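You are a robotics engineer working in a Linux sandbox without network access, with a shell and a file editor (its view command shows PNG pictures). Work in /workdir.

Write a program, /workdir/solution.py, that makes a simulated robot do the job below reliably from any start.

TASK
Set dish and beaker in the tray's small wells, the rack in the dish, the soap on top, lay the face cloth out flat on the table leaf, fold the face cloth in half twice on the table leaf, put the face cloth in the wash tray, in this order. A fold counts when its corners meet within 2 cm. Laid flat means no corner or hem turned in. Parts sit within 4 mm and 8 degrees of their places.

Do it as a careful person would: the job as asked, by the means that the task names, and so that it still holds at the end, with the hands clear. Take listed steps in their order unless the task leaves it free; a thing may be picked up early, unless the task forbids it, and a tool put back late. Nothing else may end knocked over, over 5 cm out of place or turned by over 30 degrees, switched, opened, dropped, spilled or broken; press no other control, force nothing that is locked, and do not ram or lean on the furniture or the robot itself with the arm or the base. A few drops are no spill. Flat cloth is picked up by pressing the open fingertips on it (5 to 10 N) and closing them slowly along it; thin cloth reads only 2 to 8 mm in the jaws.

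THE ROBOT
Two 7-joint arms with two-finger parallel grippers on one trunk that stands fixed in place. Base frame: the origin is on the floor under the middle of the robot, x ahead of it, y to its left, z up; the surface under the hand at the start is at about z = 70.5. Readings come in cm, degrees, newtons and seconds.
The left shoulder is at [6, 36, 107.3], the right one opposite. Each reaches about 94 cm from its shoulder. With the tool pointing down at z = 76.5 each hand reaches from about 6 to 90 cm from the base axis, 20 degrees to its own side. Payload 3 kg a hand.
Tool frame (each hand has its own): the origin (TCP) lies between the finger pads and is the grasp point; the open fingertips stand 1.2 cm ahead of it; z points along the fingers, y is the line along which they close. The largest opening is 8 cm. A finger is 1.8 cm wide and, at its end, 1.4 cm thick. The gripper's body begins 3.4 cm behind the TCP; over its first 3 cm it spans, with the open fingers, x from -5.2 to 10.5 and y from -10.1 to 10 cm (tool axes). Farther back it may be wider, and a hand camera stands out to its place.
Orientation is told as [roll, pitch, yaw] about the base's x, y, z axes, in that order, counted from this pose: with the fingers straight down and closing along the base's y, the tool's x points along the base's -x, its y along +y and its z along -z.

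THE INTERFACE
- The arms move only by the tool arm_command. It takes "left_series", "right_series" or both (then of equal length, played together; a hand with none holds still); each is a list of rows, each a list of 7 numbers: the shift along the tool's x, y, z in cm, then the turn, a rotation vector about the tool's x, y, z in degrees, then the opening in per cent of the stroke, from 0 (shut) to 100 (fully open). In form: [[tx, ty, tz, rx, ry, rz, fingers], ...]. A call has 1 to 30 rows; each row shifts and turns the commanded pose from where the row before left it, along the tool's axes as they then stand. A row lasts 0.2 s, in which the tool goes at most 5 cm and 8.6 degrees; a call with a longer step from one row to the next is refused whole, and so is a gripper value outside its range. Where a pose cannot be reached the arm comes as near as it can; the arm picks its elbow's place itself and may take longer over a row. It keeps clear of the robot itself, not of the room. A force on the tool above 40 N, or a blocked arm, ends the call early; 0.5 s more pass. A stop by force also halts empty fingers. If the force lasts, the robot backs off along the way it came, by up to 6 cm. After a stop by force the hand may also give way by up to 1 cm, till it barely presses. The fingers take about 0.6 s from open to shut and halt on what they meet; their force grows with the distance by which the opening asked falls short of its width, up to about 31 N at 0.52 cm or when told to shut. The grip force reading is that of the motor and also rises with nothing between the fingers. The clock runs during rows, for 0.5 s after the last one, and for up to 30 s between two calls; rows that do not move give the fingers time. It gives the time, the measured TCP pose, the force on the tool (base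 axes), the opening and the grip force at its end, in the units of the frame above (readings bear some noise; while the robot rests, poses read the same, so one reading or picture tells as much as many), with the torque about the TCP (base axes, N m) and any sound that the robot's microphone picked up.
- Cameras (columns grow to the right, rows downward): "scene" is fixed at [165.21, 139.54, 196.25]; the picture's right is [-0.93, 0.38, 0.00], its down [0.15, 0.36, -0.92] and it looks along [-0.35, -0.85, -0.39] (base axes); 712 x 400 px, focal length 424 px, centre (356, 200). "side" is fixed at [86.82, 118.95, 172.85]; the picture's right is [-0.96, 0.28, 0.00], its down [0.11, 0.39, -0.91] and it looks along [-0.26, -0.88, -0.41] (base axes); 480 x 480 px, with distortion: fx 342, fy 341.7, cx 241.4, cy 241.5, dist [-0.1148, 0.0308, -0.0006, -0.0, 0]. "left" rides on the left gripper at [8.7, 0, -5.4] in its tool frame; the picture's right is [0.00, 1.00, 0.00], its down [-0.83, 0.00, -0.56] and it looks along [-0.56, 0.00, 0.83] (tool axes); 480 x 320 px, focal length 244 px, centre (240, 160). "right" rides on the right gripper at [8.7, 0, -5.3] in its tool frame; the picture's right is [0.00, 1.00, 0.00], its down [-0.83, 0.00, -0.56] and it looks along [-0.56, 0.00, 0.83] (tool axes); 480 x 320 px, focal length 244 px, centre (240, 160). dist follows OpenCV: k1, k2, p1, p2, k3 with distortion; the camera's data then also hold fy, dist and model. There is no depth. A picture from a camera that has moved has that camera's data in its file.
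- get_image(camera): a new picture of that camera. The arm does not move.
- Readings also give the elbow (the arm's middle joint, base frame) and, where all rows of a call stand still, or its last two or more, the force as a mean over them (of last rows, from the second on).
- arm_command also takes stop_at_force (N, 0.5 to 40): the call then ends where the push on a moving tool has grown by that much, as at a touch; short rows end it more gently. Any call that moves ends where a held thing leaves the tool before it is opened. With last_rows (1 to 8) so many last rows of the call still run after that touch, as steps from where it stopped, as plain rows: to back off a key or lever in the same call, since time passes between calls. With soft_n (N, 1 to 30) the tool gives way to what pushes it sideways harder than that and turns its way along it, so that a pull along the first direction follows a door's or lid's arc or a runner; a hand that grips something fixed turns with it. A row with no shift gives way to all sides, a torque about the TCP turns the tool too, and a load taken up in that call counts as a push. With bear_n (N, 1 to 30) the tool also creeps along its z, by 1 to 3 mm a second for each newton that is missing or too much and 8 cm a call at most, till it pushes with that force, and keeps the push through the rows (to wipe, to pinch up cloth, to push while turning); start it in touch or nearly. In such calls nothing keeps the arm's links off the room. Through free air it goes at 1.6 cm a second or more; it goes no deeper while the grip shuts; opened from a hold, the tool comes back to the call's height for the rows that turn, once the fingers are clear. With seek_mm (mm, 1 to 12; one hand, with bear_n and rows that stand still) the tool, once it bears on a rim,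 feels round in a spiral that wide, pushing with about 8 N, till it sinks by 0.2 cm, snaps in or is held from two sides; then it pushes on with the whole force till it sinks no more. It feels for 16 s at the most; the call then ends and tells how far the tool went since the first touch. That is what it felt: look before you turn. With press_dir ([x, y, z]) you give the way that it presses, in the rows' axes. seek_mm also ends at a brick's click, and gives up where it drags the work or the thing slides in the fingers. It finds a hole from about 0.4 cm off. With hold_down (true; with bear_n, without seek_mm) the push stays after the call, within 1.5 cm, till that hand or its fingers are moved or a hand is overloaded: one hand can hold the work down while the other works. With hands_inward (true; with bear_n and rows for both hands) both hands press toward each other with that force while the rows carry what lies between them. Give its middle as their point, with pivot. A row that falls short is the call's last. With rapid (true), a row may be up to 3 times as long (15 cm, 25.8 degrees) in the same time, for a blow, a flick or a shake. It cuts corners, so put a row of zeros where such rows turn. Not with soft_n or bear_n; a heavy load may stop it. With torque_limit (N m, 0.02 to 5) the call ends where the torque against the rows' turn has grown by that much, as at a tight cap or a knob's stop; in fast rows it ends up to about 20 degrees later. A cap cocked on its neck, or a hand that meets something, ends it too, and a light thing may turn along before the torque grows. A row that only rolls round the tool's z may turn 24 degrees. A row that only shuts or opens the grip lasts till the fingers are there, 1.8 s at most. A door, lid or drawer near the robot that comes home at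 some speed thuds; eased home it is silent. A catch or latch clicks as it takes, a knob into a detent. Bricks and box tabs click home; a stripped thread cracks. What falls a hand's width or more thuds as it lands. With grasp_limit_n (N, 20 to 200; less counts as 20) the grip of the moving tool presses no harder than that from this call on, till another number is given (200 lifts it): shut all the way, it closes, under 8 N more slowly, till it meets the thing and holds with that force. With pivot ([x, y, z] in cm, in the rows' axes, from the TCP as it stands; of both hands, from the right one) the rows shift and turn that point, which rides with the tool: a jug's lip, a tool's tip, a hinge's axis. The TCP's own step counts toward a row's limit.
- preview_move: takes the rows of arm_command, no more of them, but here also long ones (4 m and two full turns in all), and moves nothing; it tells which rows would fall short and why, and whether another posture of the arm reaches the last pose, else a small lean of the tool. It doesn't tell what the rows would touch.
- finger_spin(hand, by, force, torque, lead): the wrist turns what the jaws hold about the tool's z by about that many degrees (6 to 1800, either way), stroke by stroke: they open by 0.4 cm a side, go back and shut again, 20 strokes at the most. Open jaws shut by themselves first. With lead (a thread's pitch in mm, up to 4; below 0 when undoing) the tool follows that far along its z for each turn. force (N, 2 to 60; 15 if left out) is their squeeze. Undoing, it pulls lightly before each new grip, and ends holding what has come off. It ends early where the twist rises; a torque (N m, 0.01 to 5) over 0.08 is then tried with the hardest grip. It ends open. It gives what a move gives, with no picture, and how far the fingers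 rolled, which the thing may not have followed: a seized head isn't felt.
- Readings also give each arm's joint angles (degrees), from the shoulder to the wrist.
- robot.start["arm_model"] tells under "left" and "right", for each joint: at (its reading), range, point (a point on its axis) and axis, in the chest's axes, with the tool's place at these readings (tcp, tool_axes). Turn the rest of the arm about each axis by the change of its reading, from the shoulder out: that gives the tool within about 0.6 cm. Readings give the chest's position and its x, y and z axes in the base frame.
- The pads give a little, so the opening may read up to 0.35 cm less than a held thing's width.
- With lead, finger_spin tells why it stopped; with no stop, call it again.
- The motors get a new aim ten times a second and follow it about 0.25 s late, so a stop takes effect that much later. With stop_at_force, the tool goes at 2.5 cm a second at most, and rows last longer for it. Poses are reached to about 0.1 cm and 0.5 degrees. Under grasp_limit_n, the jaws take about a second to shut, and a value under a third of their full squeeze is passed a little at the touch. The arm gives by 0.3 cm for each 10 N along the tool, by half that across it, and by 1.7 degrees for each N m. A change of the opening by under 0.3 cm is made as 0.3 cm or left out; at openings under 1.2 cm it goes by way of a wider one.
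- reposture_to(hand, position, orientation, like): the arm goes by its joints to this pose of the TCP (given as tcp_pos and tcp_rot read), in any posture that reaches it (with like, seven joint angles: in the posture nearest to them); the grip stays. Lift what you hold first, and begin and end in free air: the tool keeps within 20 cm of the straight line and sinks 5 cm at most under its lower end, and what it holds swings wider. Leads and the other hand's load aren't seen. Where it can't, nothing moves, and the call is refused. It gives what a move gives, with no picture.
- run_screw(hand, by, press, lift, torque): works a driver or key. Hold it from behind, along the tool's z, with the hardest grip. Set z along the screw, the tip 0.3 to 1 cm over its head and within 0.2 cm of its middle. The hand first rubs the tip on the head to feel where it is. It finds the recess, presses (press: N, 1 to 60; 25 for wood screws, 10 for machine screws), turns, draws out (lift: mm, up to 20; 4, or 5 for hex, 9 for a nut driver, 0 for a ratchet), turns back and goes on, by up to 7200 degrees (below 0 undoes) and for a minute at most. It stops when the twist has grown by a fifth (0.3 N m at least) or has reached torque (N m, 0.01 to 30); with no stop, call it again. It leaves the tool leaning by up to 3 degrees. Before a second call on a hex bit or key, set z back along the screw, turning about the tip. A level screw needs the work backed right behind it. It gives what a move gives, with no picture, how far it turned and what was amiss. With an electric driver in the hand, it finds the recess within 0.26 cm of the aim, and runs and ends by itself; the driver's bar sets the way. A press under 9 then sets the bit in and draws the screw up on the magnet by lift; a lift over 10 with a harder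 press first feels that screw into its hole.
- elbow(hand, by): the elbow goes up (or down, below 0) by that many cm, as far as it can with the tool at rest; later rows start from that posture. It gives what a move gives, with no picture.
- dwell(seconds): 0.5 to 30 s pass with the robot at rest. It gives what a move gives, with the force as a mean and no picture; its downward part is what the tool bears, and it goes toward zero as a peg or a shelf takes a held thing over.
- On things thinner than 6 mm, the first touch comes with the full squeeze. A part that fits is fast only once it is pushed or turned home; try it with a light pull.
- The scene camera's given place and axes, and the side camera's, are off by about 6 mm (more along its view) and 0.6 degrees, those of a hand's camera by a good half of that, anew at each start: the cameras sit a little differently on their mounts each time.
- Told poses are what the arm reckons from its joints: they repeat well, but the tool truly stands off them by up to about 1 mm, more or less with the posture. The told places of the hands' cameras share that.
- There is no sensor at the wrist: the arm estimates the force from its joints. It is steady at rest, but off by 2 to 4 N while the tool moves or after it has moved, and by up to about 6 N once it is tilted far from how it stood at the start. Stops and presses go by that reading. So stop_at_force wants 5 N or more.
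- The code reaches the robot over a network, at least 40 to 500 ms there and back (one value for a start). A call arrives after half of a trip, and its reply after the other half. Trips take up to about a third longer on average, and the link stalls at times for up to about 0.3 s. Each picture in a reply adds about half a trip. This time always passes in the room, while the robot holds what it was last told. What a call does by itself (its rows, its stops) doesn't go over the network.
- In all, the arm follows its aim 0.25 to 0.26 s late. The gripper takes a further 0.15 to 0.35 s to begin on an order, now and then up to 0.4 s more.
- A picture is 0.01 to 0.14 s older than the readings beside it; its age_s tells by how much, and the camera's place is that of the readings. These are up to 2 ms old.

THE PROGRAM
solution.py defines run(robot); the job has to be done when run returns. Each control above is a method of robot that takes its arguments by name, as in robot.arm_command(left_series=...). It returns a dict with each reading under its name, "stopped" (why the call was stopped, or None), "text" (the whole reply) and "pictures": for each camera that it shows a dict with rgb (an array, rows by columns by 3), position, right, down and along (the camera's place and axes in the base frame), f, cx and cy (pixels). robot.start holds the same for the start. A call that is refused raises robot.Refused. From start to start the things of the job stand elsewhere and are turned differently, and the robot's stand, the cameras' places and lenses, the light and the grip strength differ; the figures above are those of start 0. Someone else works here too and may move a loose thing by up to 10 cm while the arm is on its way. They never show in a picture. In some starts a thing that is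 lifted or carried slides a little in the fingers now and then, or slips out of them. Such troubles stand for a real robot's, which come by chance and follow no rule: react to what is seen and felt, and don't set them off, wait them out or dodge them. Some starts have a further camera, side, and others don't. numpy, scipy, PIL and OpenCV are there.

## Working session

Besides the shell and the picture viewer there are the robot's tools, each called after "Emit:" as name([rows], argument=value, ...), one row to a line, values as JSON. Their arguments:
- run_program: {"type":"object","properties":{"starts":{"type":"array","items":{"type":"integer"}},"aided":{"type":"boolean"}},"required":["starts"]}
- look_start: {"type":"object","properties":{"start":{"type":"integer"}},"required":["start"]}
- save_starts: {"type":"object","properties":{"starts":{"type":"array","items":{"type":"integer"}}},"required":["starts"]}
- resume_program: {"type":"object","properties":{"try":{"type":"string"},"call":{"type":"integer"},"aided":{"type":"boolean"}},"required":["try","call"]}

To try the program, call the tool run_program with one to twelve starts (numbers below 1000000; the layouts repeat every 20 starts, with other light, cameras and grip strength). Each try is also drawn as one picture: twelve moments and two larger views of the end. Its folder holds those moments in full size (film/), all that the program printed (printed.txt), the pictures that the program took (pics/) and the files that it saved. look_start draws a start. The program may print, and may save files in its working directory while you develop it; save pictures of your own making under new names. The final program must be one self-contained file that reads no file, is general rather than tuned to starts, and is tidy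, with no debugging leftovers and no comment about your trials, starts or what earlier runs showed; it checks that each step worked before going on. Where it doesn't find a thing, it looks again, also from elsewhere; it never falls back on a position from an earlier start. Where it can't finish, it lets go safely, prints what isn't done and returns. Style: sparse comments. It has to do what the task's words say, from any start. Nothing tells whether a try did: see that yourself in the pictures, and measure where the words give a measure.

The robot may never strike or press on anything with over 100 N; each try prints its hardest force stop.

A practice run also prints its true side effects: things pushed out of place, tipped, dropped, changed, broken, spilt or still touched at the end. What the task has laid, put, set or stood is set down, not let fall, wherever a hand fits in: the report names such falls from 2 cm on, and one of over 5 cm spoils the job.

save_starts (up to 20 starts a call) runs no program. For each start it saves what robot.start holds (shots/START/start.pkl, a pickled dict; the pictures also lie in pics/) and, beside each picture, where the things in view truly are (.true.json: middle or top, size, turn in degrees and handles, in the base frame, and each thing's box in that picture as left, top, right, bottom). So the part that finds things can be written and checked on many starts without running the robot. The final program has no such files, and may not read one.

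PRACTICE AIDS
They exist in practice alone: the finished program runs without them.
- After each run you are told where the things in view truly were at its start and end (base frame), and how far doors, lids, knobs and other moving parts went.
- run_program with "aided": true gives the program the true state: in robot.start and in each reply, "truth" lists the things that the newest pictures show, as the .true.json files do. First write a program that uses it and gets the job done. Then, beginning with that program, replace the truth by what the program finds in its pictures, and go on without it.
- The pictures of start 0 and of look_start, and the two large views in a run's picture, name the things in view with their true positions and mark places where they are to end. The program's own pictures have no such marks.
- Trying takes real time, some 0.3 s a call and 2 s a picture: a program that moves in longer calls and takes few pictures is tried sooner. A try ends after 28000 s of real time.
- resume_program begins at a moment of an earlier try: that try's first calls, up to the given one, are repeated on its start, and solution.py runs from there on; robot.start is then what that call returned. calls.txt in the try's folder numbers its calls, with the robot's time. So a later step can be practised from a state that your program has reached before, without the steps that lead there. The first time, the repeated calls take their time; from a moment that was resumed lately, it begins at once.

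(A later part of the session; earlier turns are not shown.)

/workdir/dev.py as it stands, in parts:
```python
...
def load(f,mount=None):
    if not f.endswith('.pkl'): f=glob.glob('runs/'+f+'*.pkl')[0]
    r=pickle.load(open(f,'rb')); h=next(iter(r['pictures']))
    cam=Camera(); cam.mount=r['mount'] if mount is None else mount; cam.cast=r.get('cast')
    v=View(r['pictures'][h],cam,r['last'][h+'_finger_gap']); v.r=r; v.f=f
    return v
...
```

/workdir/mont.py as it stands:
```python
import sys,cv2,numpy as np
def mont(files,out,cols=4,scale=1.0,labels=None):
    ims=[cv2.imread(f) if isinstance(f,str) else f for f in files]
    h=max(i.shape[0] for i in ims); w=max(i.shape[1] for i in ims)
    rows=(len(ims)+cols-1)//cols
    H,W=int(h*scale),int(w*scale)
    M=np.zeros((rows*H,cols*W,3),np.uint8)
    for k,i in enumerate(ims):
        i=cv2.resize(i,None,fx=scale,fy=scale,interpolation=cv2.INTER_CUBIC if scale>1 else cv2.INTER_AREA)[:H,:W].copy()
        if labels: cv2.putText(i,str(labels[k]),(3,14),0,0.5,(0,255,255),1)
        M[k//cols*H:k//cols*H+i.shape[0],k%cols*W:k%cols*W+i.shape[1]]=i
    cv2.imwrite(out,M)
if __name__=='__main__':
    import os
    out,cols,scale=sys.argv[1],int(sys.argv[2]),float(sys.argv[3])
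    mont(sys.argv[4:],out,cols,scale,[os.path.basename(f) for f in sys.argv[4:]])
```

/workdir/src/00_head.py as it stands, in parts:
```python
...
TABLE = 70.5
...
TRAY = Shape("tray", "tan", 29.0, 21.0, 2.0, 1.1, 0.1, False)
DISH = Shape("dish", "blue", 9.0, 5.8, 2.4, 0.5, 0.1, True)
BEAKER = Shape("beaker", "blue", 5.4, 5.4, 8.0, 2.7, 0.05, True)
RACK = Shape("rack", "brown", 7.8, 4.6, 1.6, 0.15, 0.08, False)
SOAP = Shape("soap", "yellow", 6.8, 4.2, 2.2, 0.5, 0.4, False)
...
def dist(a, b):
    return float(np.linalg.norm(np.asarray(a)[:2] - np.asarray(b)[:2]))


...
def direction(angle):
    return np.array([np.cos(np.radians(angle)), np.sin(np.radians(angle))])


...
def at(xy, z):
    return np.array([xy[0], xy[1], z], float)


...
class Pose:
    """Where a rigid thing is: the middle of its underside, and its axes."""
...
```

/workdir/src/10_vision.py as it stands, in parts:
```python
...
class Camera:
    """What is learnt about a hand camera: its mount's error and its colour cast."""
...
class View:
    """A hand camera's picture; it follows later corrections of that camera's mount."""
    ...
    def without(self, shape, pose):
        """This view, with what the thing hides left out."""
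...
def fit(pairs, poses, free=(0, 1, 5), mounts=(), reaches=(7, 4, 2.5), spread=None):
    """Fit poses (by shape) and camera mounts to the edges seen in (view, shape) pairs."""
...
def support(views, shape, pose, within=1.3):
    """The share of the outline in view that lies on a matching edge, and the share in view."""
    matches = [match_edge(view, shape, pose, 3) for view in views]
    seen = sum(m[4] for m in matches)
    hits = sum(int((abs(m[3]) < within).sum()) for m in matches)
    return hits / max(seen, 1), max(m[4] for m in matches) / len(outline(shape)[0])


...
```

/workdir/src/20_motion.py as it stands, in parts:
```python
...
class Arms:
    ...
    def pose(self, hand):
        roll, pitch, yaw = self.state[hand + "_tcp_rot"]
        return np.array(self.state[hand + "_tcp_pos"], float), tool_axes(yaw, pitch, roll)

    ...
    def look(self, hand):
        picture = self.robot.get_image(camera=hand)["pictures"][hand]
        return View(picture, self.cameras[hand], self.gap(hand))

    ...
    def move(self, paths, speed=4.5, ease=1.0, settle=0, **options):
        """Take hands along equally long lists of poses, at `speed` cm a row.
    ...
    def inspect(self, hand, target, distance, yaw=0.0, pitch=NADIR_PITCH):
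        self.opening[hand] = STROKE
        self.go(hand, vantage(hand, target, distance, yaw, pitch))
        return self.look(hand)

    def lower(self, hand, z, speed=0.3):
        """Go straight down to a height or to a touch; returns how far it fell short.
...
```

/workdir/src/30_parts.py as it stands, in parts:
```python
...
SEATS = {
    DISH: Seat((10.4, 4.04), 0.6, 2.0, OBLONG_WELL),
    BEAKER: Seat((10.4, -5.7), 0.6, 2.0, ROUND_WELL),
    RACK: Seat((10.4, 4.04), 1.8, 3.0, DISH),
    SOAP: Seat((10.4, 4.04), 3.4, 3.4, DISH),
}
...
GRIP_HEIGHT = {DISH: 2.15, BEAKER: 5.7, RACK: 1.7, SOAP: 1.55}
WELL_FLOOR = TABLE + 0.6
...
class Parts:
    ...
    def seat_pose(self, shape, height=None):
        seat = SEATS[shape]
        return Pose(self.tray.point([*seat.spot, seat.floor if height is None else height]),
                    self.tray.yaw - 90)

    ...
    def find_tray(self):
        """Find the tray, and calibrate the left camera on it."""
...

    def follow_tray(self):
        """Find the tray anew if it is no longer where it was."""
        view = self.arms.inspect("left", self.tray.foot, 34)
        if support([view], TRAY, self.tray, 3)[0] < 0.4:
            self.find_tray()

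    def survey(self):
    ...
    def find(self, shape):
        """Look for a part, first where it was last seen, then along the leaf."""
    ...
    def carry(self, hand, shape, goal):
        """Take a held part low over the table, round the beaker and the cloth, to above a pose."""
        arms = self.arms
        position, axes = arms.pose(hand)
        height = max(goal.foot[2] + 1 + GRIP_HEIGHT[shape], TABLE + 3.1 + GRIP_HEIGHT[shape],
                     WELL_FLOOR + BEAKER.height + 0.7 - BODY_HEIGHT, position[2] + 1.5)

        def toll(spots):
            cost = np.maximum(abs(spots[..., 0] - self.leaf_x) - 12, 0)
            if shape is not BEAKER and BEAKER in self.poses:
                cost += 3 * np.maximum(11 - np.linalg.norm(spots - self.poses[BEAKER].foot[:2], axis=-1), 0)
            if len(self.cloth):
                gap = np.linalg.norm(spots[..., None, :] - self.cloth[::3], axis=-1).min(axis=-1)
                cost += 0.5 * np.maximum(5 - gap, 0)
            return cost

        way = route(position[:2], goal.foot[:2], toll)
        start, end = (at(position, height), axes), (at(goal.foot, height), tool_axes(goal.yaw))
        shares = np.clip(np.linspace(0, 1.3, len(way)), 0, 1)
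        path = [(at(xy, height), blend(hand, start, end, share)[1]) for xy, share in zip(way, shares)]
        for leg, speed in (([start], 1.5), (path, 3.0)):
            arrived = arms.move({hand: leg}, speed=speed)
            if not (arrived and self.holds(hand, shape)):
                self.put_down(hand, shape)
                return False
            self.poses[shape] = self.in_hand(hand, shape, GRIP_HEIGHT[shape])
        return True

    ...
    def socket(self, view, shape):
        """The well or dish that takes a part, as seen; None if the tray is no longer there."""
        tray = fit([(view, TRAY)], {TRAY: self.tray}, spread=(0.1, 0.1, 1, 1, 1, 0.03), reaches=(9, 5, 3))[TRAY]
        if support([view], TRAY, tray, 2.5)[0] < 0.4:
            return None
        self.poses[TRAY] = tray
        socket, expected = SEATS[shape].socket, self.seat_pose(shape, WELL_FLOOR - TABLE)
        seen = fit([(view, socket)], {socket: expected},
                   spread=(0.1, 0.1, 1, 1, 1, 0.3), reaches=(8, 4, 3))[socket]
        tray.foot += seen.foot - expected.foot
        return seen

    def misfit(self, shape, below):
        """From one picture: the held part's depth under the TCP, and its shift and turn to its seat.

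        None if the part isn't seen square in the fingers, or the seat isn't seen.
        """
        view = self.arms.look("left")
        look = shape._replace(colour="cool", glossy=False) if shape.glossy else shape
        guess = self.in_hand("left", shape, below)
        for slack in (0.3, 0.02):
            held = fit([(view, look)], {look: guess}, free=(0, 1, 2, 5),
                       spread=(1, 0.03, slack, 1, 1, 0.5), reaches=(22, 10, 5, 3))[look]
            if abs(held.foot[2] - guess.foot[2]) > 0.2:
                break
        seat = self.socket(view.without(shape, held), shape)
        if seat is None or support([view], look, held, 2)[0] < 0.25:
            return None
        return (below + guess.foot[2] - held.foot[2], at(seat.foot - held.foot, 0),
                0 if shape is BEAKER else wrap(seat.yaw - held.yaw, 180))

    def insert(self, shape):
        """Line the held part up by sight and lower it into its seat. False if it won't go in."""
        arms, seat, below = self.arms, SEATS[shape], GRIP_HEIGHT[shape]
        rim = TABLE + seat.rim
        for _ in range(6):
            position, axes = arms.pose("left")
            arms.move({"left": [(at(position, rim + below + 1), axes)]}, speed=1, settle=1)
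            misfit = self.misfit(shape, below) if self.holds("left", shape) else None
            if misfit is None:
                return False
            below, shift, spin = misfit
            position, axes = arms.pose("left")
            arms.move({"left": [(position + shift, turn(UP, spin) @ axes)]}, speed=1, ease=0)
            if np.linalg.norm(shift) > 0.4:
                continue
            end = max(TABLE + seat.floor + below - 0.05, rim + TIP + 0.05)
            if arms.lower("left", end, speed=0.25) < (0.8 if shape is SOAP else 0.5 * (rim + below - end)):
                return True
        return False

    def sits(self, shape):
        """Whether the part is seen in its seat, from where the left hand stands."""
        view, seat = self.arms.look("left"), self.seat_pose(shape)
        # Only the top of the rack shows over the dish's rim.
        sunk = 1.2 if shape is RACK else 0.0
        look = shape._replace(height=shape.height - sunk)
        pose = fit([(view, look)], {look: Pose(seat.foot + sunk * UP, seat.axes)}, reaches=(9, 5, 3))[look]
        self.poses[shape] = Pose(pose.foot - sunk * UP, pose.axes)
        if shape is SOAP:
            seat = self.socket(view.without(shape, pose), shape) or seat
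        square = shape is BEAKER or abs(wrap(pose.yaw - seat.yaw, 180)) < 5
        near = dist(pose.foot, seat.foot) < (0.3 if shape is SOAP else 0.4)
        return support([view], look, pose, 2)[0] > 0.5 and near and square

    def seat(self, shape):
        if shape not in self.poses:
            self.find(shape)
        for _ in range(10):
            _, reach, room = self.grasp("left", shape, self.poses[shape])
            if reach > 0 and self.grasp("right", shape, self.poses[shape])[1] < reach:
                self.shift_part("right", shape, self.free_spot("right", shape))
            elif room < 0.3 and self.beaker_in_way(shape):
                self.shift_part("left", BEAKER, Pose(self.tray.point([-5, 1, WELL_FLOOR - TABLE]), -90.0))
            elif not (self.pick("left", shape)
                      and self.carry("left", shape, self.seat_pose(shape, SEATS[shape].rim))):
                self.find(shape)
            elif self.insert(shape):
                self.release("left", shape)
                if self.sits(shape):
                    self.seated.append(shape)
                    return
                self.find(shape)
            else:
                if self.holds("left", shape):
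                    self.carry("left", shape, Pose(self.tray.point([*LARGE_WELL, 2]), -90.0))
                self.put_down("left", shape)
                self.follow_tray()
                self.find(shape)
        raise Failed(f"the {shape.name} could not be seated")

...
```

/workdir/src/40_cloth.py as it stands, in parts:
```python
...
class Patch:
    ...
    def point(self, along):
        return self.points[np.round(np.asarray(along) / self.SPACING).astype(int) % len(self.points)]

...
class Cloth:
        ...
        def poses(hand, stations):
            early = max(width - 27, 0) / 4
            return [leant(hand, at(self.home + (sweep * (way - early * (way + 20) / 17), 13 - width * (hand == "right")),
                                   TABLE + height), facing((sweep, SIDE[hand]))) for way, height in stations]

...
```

View /workdir/v/a.png

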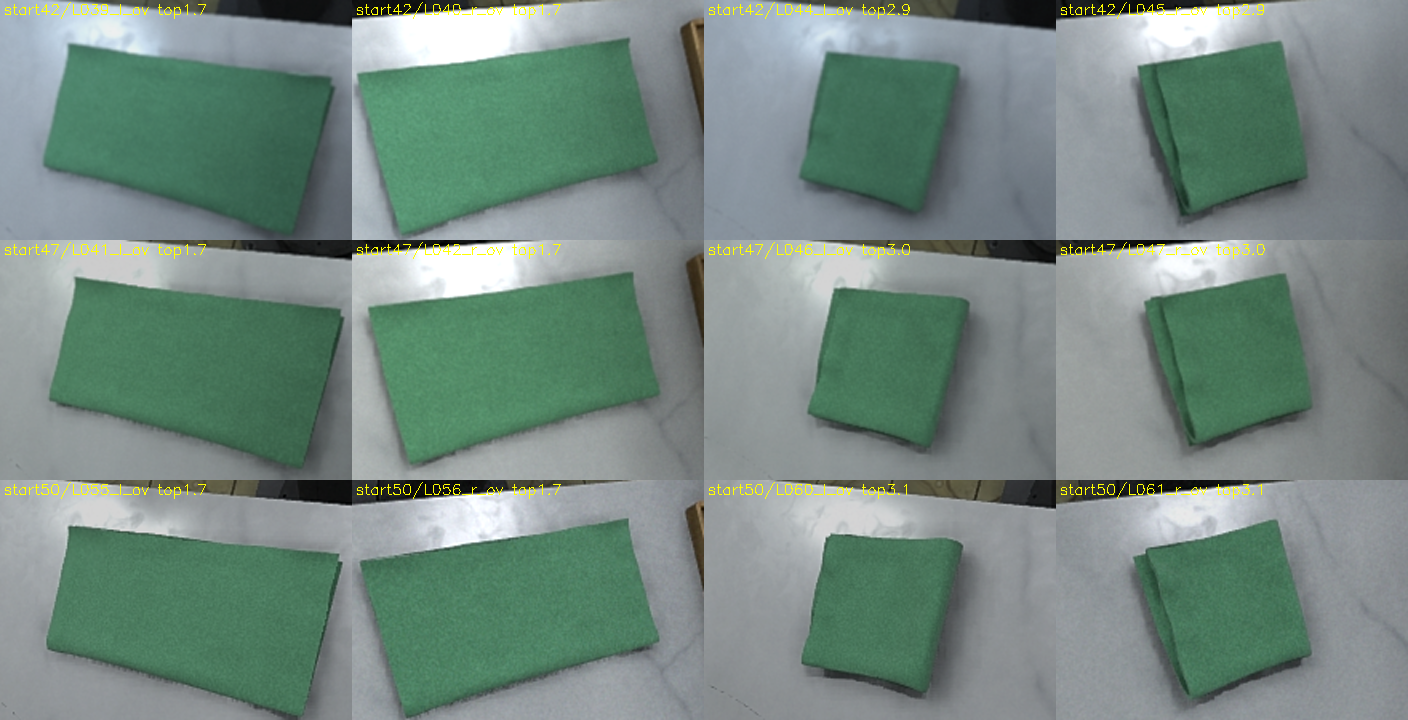

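```bash
cd /workdir && cat dev.py | head -40; cat > t8.py <<'E'
from dev import *
import glob,pickle,sys
rng=np.random.default_rng(0)
SH={'beaker':BEAKER,'soap dish':DISH,'soap rack':RACK,'bar of soap':SOAP}
res={}
fs=sorted(glob.glob('runs/04[5]*/L*misfit*.pkl')+glob.glob('runs/045*/L*sits*.pkl')+glob.glob('runs/039_start3*/L*misfit*.pkl'))
for f in fs:
    r=pickle.load(open(f,'rb')); l=r['last']; p=np.array(l['left_tcp_pos'])
    c=Camera(); c.mount[:]=r['mount']; c.cast=r['cast']; v=View(r['pictures']['left'],c,l['left_finger_gap'])
    tr=[t for t in r['truth'] if t['name']=='wash tray' and 'centre' in t]
    if not tr: continue
    T=Pose(at(tr[0]['centre'],TABLE),tr[0]['yaw']+90.)
    near=[t for t in r['truth'] if t['name'] in SH and dist(t['centre'],p)<3]
    if not near: continue
    t=max(near,key=lambda t:t['centre'][2]); s=SH[t['name']]
    if 'misfit' in f: v=v.without(s,Pose(np.array(t['centre'])-(0,0,s.height/2),t['yaw']))
    ref=fit([(v,TRAY)],{TRAY:T},spread=(0.1,0.1,1,1,1,0.03),reaches=(9,5,3))[TRAY]
    spot=[*SEATS[s].spot,0]
    for mag in(0,.5,1.0):
        d=direction(rng.uniform(0,360))*mag; G=Pose(T.foot+at(d,0),T.yaw+mag*rng.choice([-1,1]))
        w=fit([(v,TRAY)],{TRAY:G},spread=(1,1,1,1,1,1),reaches=(28,14,7,3))[TRAY]
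        n=fit([(v,TRAY)],{TRAY:G},spread=(0.1,0.1,1,1,1,0.03),reaches=(9,5,3))[TRAY]
        res.setdefault((s.name,'misfit' in f,mag),[]).append((dist(w.point(spot),ref.point(spot)),abs(w.yaw-ref.yaw),support([v],TRAY,w,2.5)[0],dist(n.point(spot),ref.point(spot)),support([v],TRAY,n,2.5)[0],dist(w.point(spot),G.point(spot))))
for k in sorted(res):
    a=np.array(res[k]); print(k,len(a),'wide err med %.2f max %.2f yaw med %.2f max %.2f sup min %.2f | narrow err med %.2f max %.2f sup min %.2f med %.2f max %.2f | moved max %.2f'%(np.median(a[:,0]),a[:,0].max(),np.median(a[:,1]),a[:,1].max(),a[:,2].min(),np.median(a[:,3]),a[:,3].max(),a[:,4].min(),np.median(a[:,4]),a[:,4].max(),a[:,5].max()))
E
python3 t8.py
```

```text
import pickle,glob,json,time,numpy as np,cv2
exec(open('src/00_head.py').read()); exec(open('src/10_vision.py').read())
from mont import mont
def load(f,mount=None):
    if not f.endswith('.pkl'): f=glob.glob('runs/'+f+'*.pkl')[0]
    r=pickle.load(open(f,'rb')); h=next(iter(r['pictures']))
    cam=Camera(); cam.mount=r['mount'] if mount is None else mount; cam.cast=r.get('cast')
    v=View(r['pictures'][h],cam,r['last'][h+'_finger_gap']); v.r=r; v.f=f
    return v
NAMES={TRAY:'wash tray',DISH:'soap dish',RACK:'soap rack',SOAP:'bar of soap',BEAKER:'beaker'}
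def truth(s):
    out={}
    for f in glob.glob(f'shots/{s%20}/pics/*.true.json'):
        for t in json.load(open(f))['things']:
            for sh,n in NAMES.items():
                if t['name']==n and 'centre' in t: out[sh]=Pose(at(t['centre'],70.5),t['yaw']+(90. if sh is TRAY else 0.))
    return out
def show(v,poses,k=2):
    im=cv2.resize(np.clip(v.image[...,::-1]*130,0,255).astype(np.uint8),None,fx=k,fy=k,interpolation=cv2.INTER_CUBIC)
    for sh,p in poses.items():
        if p is None: continue
        l,o,b=visible_edge(v,sh,p)
        for u in v.project(p.point(l))+b: cv2.circle(im,tuple(np.clip(np.round((u+.5)*k-.5),-99,9999).astype(int).tolist()),0,(0,0,255),-1)
        l,o,t,off,n=match_edge(v,sh,p,3)
        for u,e in zip(t,off):
            if abs(e)>1.3: cv2.circle(im,tuple(np.round((u+.5)*k-.5).astype(int).tolist()),1,(0,255,255),-1)
    return im
def tool(v):
    h=next(iter(v.r['pictures'])); l=v.r['last']; ro,pi,ya=l[h+'_tcp_rot']
    return np.array(l[h+'_tcp_pos']),tool_axes(ya,pi,ro)
exec(open('src/20_motion.py').read()); exec(open('src/30_parts.py').read()); exec(open('src/40_cloth.py').read())
def tcorn(v):
    for t in v.r.get('truth',[]):
        if t['name']=='face cloth': return np.array(t['own_corners'])
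('beaker', False, 0) 20 wide err med 0.02 max 0.09 yaw med 0.06 max 0.35 sup min 0.78 | narrow err med 0.00 max 0.00 sup min 0.78 med 0.79 max 0.82 | moved max 0.09
('beaker', False, 0.5) 20 wide err med 0.02 max 0.10 yaw med 0.08 max 0.38 sup min 0.78 | narrow err med 0.14 max 0.20 sup min 0.77 med 0.80 max 0.82 | moved max 0.64
('beaker', False, 1.0) 20 wide err med 0.02 max 0.10 yaw med 0.09 max 0.40 sup min 0.79 | narrow err med 0.93 max 1.16 sup min 0.00 med 0.37 max 0.44 | moved max 1.28
('beaker', True, 0) 18 wide err med 0.01 max 0.07 yaw med 0.08 max 0.37 sup min 1.00 | narrow err med 0.00 max 0.00 sup min 1.00 med 1.00 max 1.00 | moved max 0.10
('beaker', True, 0.5) 18 wide err med 0.16 max 0.49 yaw med 0.06 max 0.40 sup min 1.00 | narrow err med 0.15 max 0.50 sup min 0.80 med 1.00 max 1.00 | moved max 0.63
('beaker', True, 1.0) 18 wide err med 0.68 max 1.00 yaw med 0.13 max 0.42 sup min 0.54 | narrow err med 0.86 max 1.18 sup min 0.00 med 0.00 max 1.00 | moved max 1.08
('dish', False, 0) 12 wide err med 0.01 max 0.05 yaw med 0.08 max 0.31 sup min 1.00 | narrow err med 0.00 max 0.00 sup min 1.00 med 1.00 max 1.00 | moved max 0.21
('dish', False, 0.5) 12 wide err med 0.01 max 0.05 yaw med 0.09 max 0.31 sup min 1.00 | narrow err med 0.27 max 0.54 sup min 0.71 med 1.00 max 1.00 | moved max 0.63
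('dish', False, 1.0) 12 wide err med 0.01 max 0.05 yaw med 0.09 max 0.32 sup min 1.00 | narrow err med 0.82 max 1.17 sup min 0.28 med 0.70 max 0.75 | moved max 1.19
('dish', True, 0) 25 wide err med 0.01 max 0.03 yaw med 0.08 max 0.16 sup min 1.00 | narrow err med 0.00 max 0.00 sup min 1.00 med 1.00 max 1.00 | moved max 0.10
('dish', True, 0.5) 25 wide err med 0.27 max 0.59 yaw med 0.33 max 0.48 sup min 1.00 | narrow err med 0.49 max 0.64 sup min 0.00 med 0.00 max 1.00 | moved max 0.58
('dish', True, 1.0) 25 wide err med 0.72 max 1.17 yaw med 0.73 max 1.03 sup min 0.71 | narrow err med 0.98 max 1.17 sup min 0.00 med 0.00 max 1.00 | moved max 1.13
('rack', False, 0) 11 wide err med 0.02 max 0.03 yaw med 0.06 max 0.34 sup min 0.82 | narrow err med 0.00 max 0.00 sup min 0.82 med 0.83 max 0.83 | moved max 0.10
('rack', False, 0.5) 11 wide err med 0.02 max 0.03 yaw med 0.05 max 0.33 sup min 0.82 | narrow err med 0.25 max 0.56 sup min 0.69 med 0.82 max 0.84 | moved max 0.64
('rack', False, 1.0) 11 wide err med 0.01 max 0.04 yaw med 0.05 max 0.32 sup min 0.82 | narrow err med 0.98 max 1.17 sup min 0.04 med 0.54 max 0.70 | moved max 1.26
('rack', True, 0) 18 wide err med 0.02 max 0.08 yaw med 0.11 max 0.43 sup min 1.00 | narrow err med 0.00 max 0.00 sup min 0.88 med 1.00 max 1.00 | moved max 0.10
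('rack', True, 0.5) 18 wide err med 0.41 max 0.54 yaw med 0.15 max 0.30 sup min 1.00 | narrow err med 0.40 max 0.60 sup min 0.00 med 1.00 max 1.00 | moved max 0.52
('rack', True, 1.0) 18 wide err med 0.76 max 1.10 yaw med 0.44 max 0.81 sup min 0.50 | narrow err med 1.08 max 1.19 sup min 0.00 med 0.00 max 1.00 | moved max 1.12
('soap', False, 0) 20 wide err med 1.36 max 1.67 yaw med 0.37 max 0.53 sup min 0.34 | narrow err med 0.00 max 0.00 sup min 0.82 med 0.83 max 0.84 | moved max 1.74
('soap', False, 0.5) 20 wide err med 1.34 max 1.65 yaw med 0.69 max 0.98 sup min 0.32 | narrow err med 0.29 max 0.55 sup min 0.71 med 0.83 max 0.85 | moved max 1.75
('soap', False, 1.0) 20 wide err med 0.06 max 1.66 yaw med 0.33 max 1.34 sup min 0.38 | narrow err med 0.88 max 1.41 sup min 0.02 med 0.58 max 0.75 | moved max 2.18
('soap', True, 0) 18 wide err med 0.02 max 0.11 yaw med 0.10 max 0.56 sup min 0.88 | narrow err med 0.00 max 0.00 sup min 0.88 med 1.00 max 1.00 | moved max 0.11
('soap', True, 0.5) 18 wide err med 0.35 max 0.51 yaw med 0.10 max 0.59 sup min 0.93 | narrow err med 0.40 max 0.53 sup min 1.00 med 1.00 max 1.00 | moved max 0.51
('soap', True, 1.0) 18 wide err med 0.83 max 1.03 yaw med 0.21 max 0.49 sup min 0.92 | narrow err med 1.01 max 1.24 sup min 0.00 med 0.08 max 1.00 | moved max 0.95
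```

```bash
cd /workdir && cat > t8.py <<'E'
from dev import *
import glob,pickle,sys
rng=np.random.default_rng(0)
SH={'beaker':BEAKER,'soap dish':DISH,'soap rack':RACK,'bar of soap':SOAP}
res={}
fs=sorted(glob.glob('runs/04[5]*/L*misfit*.pkl')+glob.glob('runs/045*/L*sits*.pkl')+glob.glob('runs/039_start3*/L*misfit*.pkl')+glob.glob('runs/039_start3*/L*sits*.pkl')+glob.glob('runs/045*/L*follow*.pkl'))
for f in fs:
    r=pickle.load(open(f,'rb')); l=r['last']; p=np.array(l['left_tcp_pos'])
    c=Camera(); c.mount[:]=r['mount']; c.cast=r['cast']; v=View(r['pictures']['left'],c,l['left_finger_gap'])
    tr=[t for t in r['truth'] if t['name']=='wash tray' and 'centre' in t]
    if not tr: continue
    T=Pose(at(tr[0]['centre'],TABLE),tr[0]['yaw']+90.)
    kind='follow' if 'follow' in f else 'misfit' if 'misfit' in f else 'sits'
    if kind!='follow':
        near=[t for t in r['truth'] if t['name'] in SH and dist(t['centre'],p)<3]
        if not near: continue
        t=max(near,key=lambda t:t['centre'][2]); s=SH[t['name']]
    else: s=DISH
    spot=[*SEATS[s].spot,0]
    if kind=='misfit': v=v.without(s,Pose(np.array(t['centre'])-(0,0,s.height/2),t['yaw']))
    for mag in(0,.3,.6,1.0,3):
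        G=Pose(T.foot+(0,mag*rng.choice([-1,1]),0),T.yaw)
        if kind=='misfit':
            so=SEATS[s].socket; ex=Pose(G.point([*SEATS[s].spot,.6]),G.yaw-90)
            w=fit([(v,so)],{so:ex},spread=(0.2,0.1,1,1,1,0.3),reaches=(12,6,3))[so]
            o=fit([(v,so)],{so:ex},spread=(0.1,0.1,1,1,1,0.3),reaches=(8,4,3))[so]
            res.setdefault((kind,s.name,mag),[]).append((dist(w.foot,T.point(spot)),support([v],so,w,2)[0],dist(o.foot,T.point(spot)),support([v],so,o,2)[0]))
        else:
            w=fit([(v,TRAY)],{TRAY:G},spread=(.5,.5,1,1,1,.1),reaches=(14,7,3))[TRAY]
            res.setdefault((kind,s.name,mag),[]).append((dist(w.point(spot),T.point(spot)),support([v],TRAY,w,2.5)[0],0,0))
q=lambda a:str(np.percentile(a,[0,10,50,90,100]).round(2).tolist()).replace(' ','')
for k in sorted(res):
    a=np.array(res[k]); bad=a[:,0]>.25
    print(k,len(a),'err',q(a[:,0]),'sup good',q(a[~bad,1]) if (~bad).any() else '-','bad',q(a[bad,1]) if bad.any() else '-', ('| old err '+q(a[:,2])+' sup '+q(a[:,3])) if k[0]=='misfit' and k[2]<.5 else '')
E
python3 t8.py
```

```text
('follow', 'dish', 0) 9 err [0.03,0.04,0.09,0.15,0.16] sup good [0.9,0.9,0.9,0.92,0.92] bad - 
('follow', 'dish', 0.3) 9 err [0.03,0.04,0.09,0.15,0.16] sup good [0.9,0.9,0.9,0.92,0.92] bad - 
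('follow', 'dish', 0.6) 9 err [0.03,0.04,0.09,0.15,0.16] sup good [0.9,0.9,0.9,0.92,0.92] bad - 
('follow', 'dish', 1.0) 9 err [0.03,0.04,0.09,0.15,0.16] sup good [0.9,0.9,0.9,0.92,0.92] bad - 
('follow', 'dish', 3) 9 err [2.06,2.26,3.0,3.45,5.24] sup good - bad [0.43,0.44,0.44,0.46,0.46] 
('misfit', 'beaker', 0) 18 err [0.01,0.03,0.06,0.09,0.11] sup good [0.89,0.9,0.95,1.0,1.0] bad - | old err [0.02,0.03,0.06,0.09,0.11] sup [0.89,0.9,0.95,1.0,1.0]
('misfit', 'beaker', 0.3) 18 err [0.03,0.04,0.07,0.17,0.3] sup good [0.87,0.9,0.95,1.0,1.0] bad [0.0,0.0,0.0,0.0,0.0] | old err [0.03,0.05,0.07,0.17,0.3] sup [0.0,0.61,0.95,1.0,1.0]
('misfit', 'beaker', 0.6) 18 err [0.02,0.05,0.34,0.6,0.6] sup good [0.9,0.91,0.95,1.0,1.0] bad [0.0,0.0,0.0,0.0,0.0] 
('misfit', 'beaker', 1.0) 18 err [0.02,0.05,1.0,1.0,1.0] sup good [0.85,0.86,0.94,0.95,0.96] bad [0.0,0.0,0.0,0.0,0.0] 
('misfit', 'beaker', 3) 18 err [2.94,3.0,3.0,3.02,3.08] sup good - bad [0.0,0.0,0.0,0.02,0.05] 
('misfit', 'dish', 0) 25 err [0.0,0.01,0.06,0.19,0.2] sup good [0.0,0.08,0.96,1.0,1.0] bad - | old err [0.0,0.01,0.06,0.19,0.2] sup [0.0,0.08,0.96,1.0,1.0]
('misfit', 'dish', 0.3) 25 err [0.02,0.03,0.18,0.3,0.3] sup good [0.21,0.7,1.0,1.0,1.0] bad [0.0,0.0,0.0,0.01,0.05] | old err [0.0,0.04,0.14,0.3,0.42] sup [0.0,0.0,0.9,1.0,1.0]
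('misfit', 'dish', 0.6) 25 err [0.03,0.05,0.6,0.6,0.79] sup good [0.95,0.95,1.0,1.0,1.0] bad [0.0,0.0,0.0,0.11,0.4] 
('misfit', 'dish', 1.0) 25 err [1.0,1.0,1.0,1.01,1.01] sup good - bad [0.0,0.0,0.0,0.22,0.25] 
('misfit', 'dish', 3) 25 err [3.0,3.0,3.0,3.0,3.0] sup good - bad [0.0,0.0,0.02,0.1,0.2] 
('misfit', 'rack', 0) 18 err [0.01,0.02,0.08,0.11,0.15] sup good [0.82,0.95,0.95,1.0,1.0] bad - | old err [0.01,0.02,0.08,0.11,0.14] sup [0.86,0.95,0.95,1.0,1.0]
('misfit', 'rack', 0.3) 18 err [0.01,0.02,0.08,0.11,0.15] sup good [0.82,0.95,0.98,1.0,1.0] bad - | old err [0.02,0.03,0.08,0.11,0.14] sup [0.82,0.9,0.98,1.0,1.0]
('misfit', 'rack', 0.6) 18 err [0.03,0.03,0.09,0.61,0.61] sup good [0.82,0.95,1.0,1.0,1.0] bad [0.24,0.25,0.29,0.3,0.32] 
('misfit', 'rack', 1.0) 18 err [0.86,1.0,1.0,1.0,1.01] sup good - bad [0.0,0.0,0.22,0.26,0.3] 
('misfit', 'rack', 3) 18 err [3.0,3.0,3.0,3.0,3.0] sup good - bad [0.0,0.0,0.0,0.18,0.2] 
('misfit', 'soap', 0) 18 err [0.02,0.03,0.08,0.13,0.17] sup good [0.65,0.66,0.71,0.81,0.87] bad - | old err [0.02,0.03,0.08,0.13,0.17] sup [0.65,0.66,0.71,0.81,0.87]
('misfit', 'soap', 0.3) 18 err [0.01,0.03,0.08,0.13,0.17] sup good [0.65,0.66,0.71,0.81,0.87] bad - | old err [0.01,0.03,0.08,0.13,0.17] sup [0.65,0.66,0.72,0.81,0.87]
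('misfit', 'soap', 0.6) 18 err [0.02,0.03,0.11,0.61,0.62] sup good [0.66,0.66,0.74,0.84,0.87] bad [0.29,0.29,0.3,0.33,0.35] 
('misfit', 'soap', 1.0) 18 err [1.0,1.0,1.0,1.01,1.01] sup good - bad [0.09,0.17,0.29,0.36,0.45] 
('misfit', 'soap', 3) 18 err [3.0,3.0,3.0,3.0,3.0] sup good - bad [0.0,0.0,0.11,0.26,0.34] 
('sits', 'beaker', 0) 27 err [0.0,0.02,0.06,0.09,0.1] sup good [0.78,0.79,0.79,0.82,0.82] bad - 
('sits', 'beaker', 0.3) 27 err [0.0,0.02,0.05,0.09,0.1] sup good [0.78,0.79,0.79,0.82,0.82] bad - 
('sits', 'beaker', 0.6) 27 err [0.0,0.02,0.05,0.09,0.1] sup good [0.78,0.79,0.79,0.82,0.82] bad - 
('sits', 'beaker', 1.0) 27 err [0.0,0.02,0.05,0.09,0.1] sup good [0.78,0.79,0.79,0.82,0.82] bad - 
('sits', 'beaker', 3) 27 err [1.53,2.69,2.96,3.14,3.34] sup good - bad [0.31,0.32,0.36,0.38,0.49] 
('sits', 'dish', 0) 19 err [0.04,0.04,0.07,0.12,0.2] sup good [1.0,1.0,1.0,1.0,1.0] bad - 
('sits', 'dish', 0.3) 19 err [0.04,0.04,0.07,0.12,0.2] sup good [1.0,1.0,1.0,1.0,1.0] bad - 
('sits', 'dish', 0.6) 19 err [0.04,0.05,0.07,0.11,0.21] sup good [1.0,1.0,1.0,1.0,1.0] bad - 
('sits', 'dish', 1.0) 19 err [0.03,0.04,0.07,0.12,0.19] sup good [1.0,1.0,1.0,1.0,1.0] bad - 
('sits', 'dish', 3) 19 err [0.05,0.1,2.75,3.0,3.01] sup good [1.0,1.0,1.0,1.0,1.0] bad [0.62,0.62,0.65,0.72,0.73] 
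('sits', 'rack', 0) 18 err [0.02,0.03,0.07,0.1,0.12] sup good [0.82,0.82,0.83,0.83,0.85] bad - 
('sits', 'rack', 0.3) 18 err [0.01,0.03,0.07,0.1,0.11] sup good [0.82,0.82,0.83,0.83,0.85] bad - 
('sits', 'rack', 0.6) 18 err [0.01,0.02,0.07,0.1,0.12] sup good [0.82,0.82,0.83,0.83,0.85] bad - 
('sits', 'rack', 1.0) 18 err [0.02,0.03,0.07,0.1,0.11] sup good [0.82,0.82,0.83,0.83,0.85] bad - 
('sits', 'rack', 3) 18 err [2.55,2.62,2.88,3.02,3.09] sup good - bad [0.6,0.6,0.62,0.73,0.73] 
('sits', 'soap', 0) 27 err [0.03,0.04,0.07,0.11,0.12] sup good [0.82,0.82,0.83,0.83,0.83] bad - 
('sits', 'soap', 0.3) 27 err [0.03,0.04,0.07,0.1,0.12] sup good [0.82,0.82,0.83,0.83,0.83] bad - 
('sits', 'soap', 0.6) 27 err [0.02,0.03,0.07,0.1,0.13] sup good [0.82,0.82,0.83,0.83,0.83] bad - 
('sits', 'soap', 1.0) 27 err [0.02,0.03,0.07,0.11,0.13] sup good [0.82,0.82,0.83,0.83,0.83] bad - 
('sits', 'soap', 3) 27 err [2.41,2.46,2.99,3.0,3.11] sup good - bad [0.6,0.6,0.62,0.75,0.75] 
```

```bash
cd /workdir && cp src/40_cloth.py src/old40_045.txt && cp src/30_parts.py src/old30_045.txt && python3 - <<'E'
def sub(f,a,b):
    s=open(f).read(); assert s.count(a)==1,(s.count(a),a); open(f,'w').write(s.replace(a,b))
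P='src/30_parts.py'
sub(P,'''    def follow_tray(self):
        """Find the tray anew if it is no longer where it was."""
        view = self.arms.inspect("left", self.tray.foot, 34)
        if support([view], TRAY, self.tray, 3)[0] < 0.4:
            self.find_tray()
''','''    def sees_tray(self, view):
        """Whether the tray is about where it was; if so, its pose is brought up to date."""
        tray = fit([(view, TRAY)], {TRAY: self.tray}, spread=(0.5, 0.5, 1, 1, 1, 0.1), reaches=(14, 7, 3))[TRAY]
        seen = support([view], TRAY, tray, 2.5)[0] > 0.65
        if seen:
            self.poses[TRAY] = tray
        return seen

    def follow_tray(self):
        if not self.sees_tray(self.arms.inspect("left", self.tray.foot, 34)):
            self.find_tray()
''')
sub(P,'''        height = max(goal.foot[2] + 1 + GRIP_HEIGHT[shape], TABLE + 3.1 + GRIP_HEIGHT[shape],
''','''        # High enough to clear the tray's rim even if the part slides down in the fingers.
        height = max(goal.foot[2] + 1 + GRIP_HEIGHT[shape], TABLE + 3.6 + 1.15 * GRIP_HEIGHT[shape],
''')
sub(P,'''        """The well or dish that takes a part, as seen; None if the tray is no longer there."""
        tray = fit([(view, TRAY)], {TRAY: self.tray}, spread=(0.1, 0.1, 1, 1, 1, 0.03), reaches=(9, 5, 3))[TRAY]
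        if support([view], TRAY, tray, 2.5)[0] < 0.4:
            return None
        self.poses[TRAY] = tray
        socket, expected = SEATS[shape].socket, self.seat_pose(shape, WELL_FLOOR - TABLE)
        seen = fit([(view, socket)], {socket: expected},
                   spread=(0.1, 0.1, 1, 1, 1, 0.3), reaches=(8, 4, 3))[socket]
        tray.foot += seen.foot - expected.foot
        return seen
''','''        """The well or dish that takes a part, as seen; None if it isn't where it should be."""
        socket, expected = SEATS[shape].socket, self.seat_pose(shape, WELL_FLOOR - TABLE)
        seen = fit([(view, socket)], {socket: expected},
                   spread=(0.2, 0.1, 1, 1, 1, 0.3), reaches=(12, 6, 3))[socket]
        if support([view], socket, seen, 2)[0] < 0.45:
            return None
        self.tray.foot += seen.foot - expected.foot
        return seen
''')
sub(P,'''        seat = self.socket(view.without(shape, held), shape)
        if seat is None or''','''        beyond = view.without(shape, held)
        seat = self.socket(beyond, shape) if self.sees_tray(beyond) else None
        if seat is None or''')
sub(P,'''            arms.move({"left": [(at(position, rim + below + 1), axes)]}, speed=1, settle=1)
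''','''            arms.lower("left", rim + below + 1, speed=0.5)
''')
sub(P,'''        for _ in range(6):
            position, axes = arms.pose("left")
            arms.lower(''','''        for _ in range(6):
            arms.lower(''')
sub(P,'''        view, seat = self.arms.look("left"), self.seat_pose(shape)
''','''        view = self.arms.look("left")
        if not self.sees_tray(view):
            return False
        seat = self.seat_pose(shape)
''')
sub(P,'''                    self.seated.append(shape)
                    return
                self.find(shape)
''','''                    self.seated.append(shape)
                    return
                self.follow_tray()
                self.find(shape)
''')
E
sed -n '/def insert/,/return False$/p' src/30_parts.py; sed -n '/def lower/,/return short/p' src/20_motion.py
```

```text
    def insert(self, shape):
        """Line the held part up by sight and lower it into its seat. False if it won't go in."""
        arms, seat, below = self.arms, SEATS[shape], GRIP_HEIGHT[shape]
        rim = TABLE + seat.rim
        for _ in range(6):
            arms.lower("left", rim + below + 1, speed=0.5)
            misfit = self.misfit(shape, below) if self.holds("left", shape) else None
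            if misfit is None:
                return False
    def lower(self, hand, z, speed=0.3):
        """Go straight down to a height or to a touch; returns how far it fell short.

        The force reading is noisy, so a touch counts only if it is felt twice.
        """
        position, axes = self.pose(hand)
        short = np.inf
        for limit in (6, 7, 8, 9):
            self.move({hand: [(at(position, z), axes)]}, speed=speed, ease=0, stop_at_force=limit)
            before, short = short, self.pose(hand)[0][2] - z
            if short < 0.2 or before - short < 0.25:
                break
        return short
```

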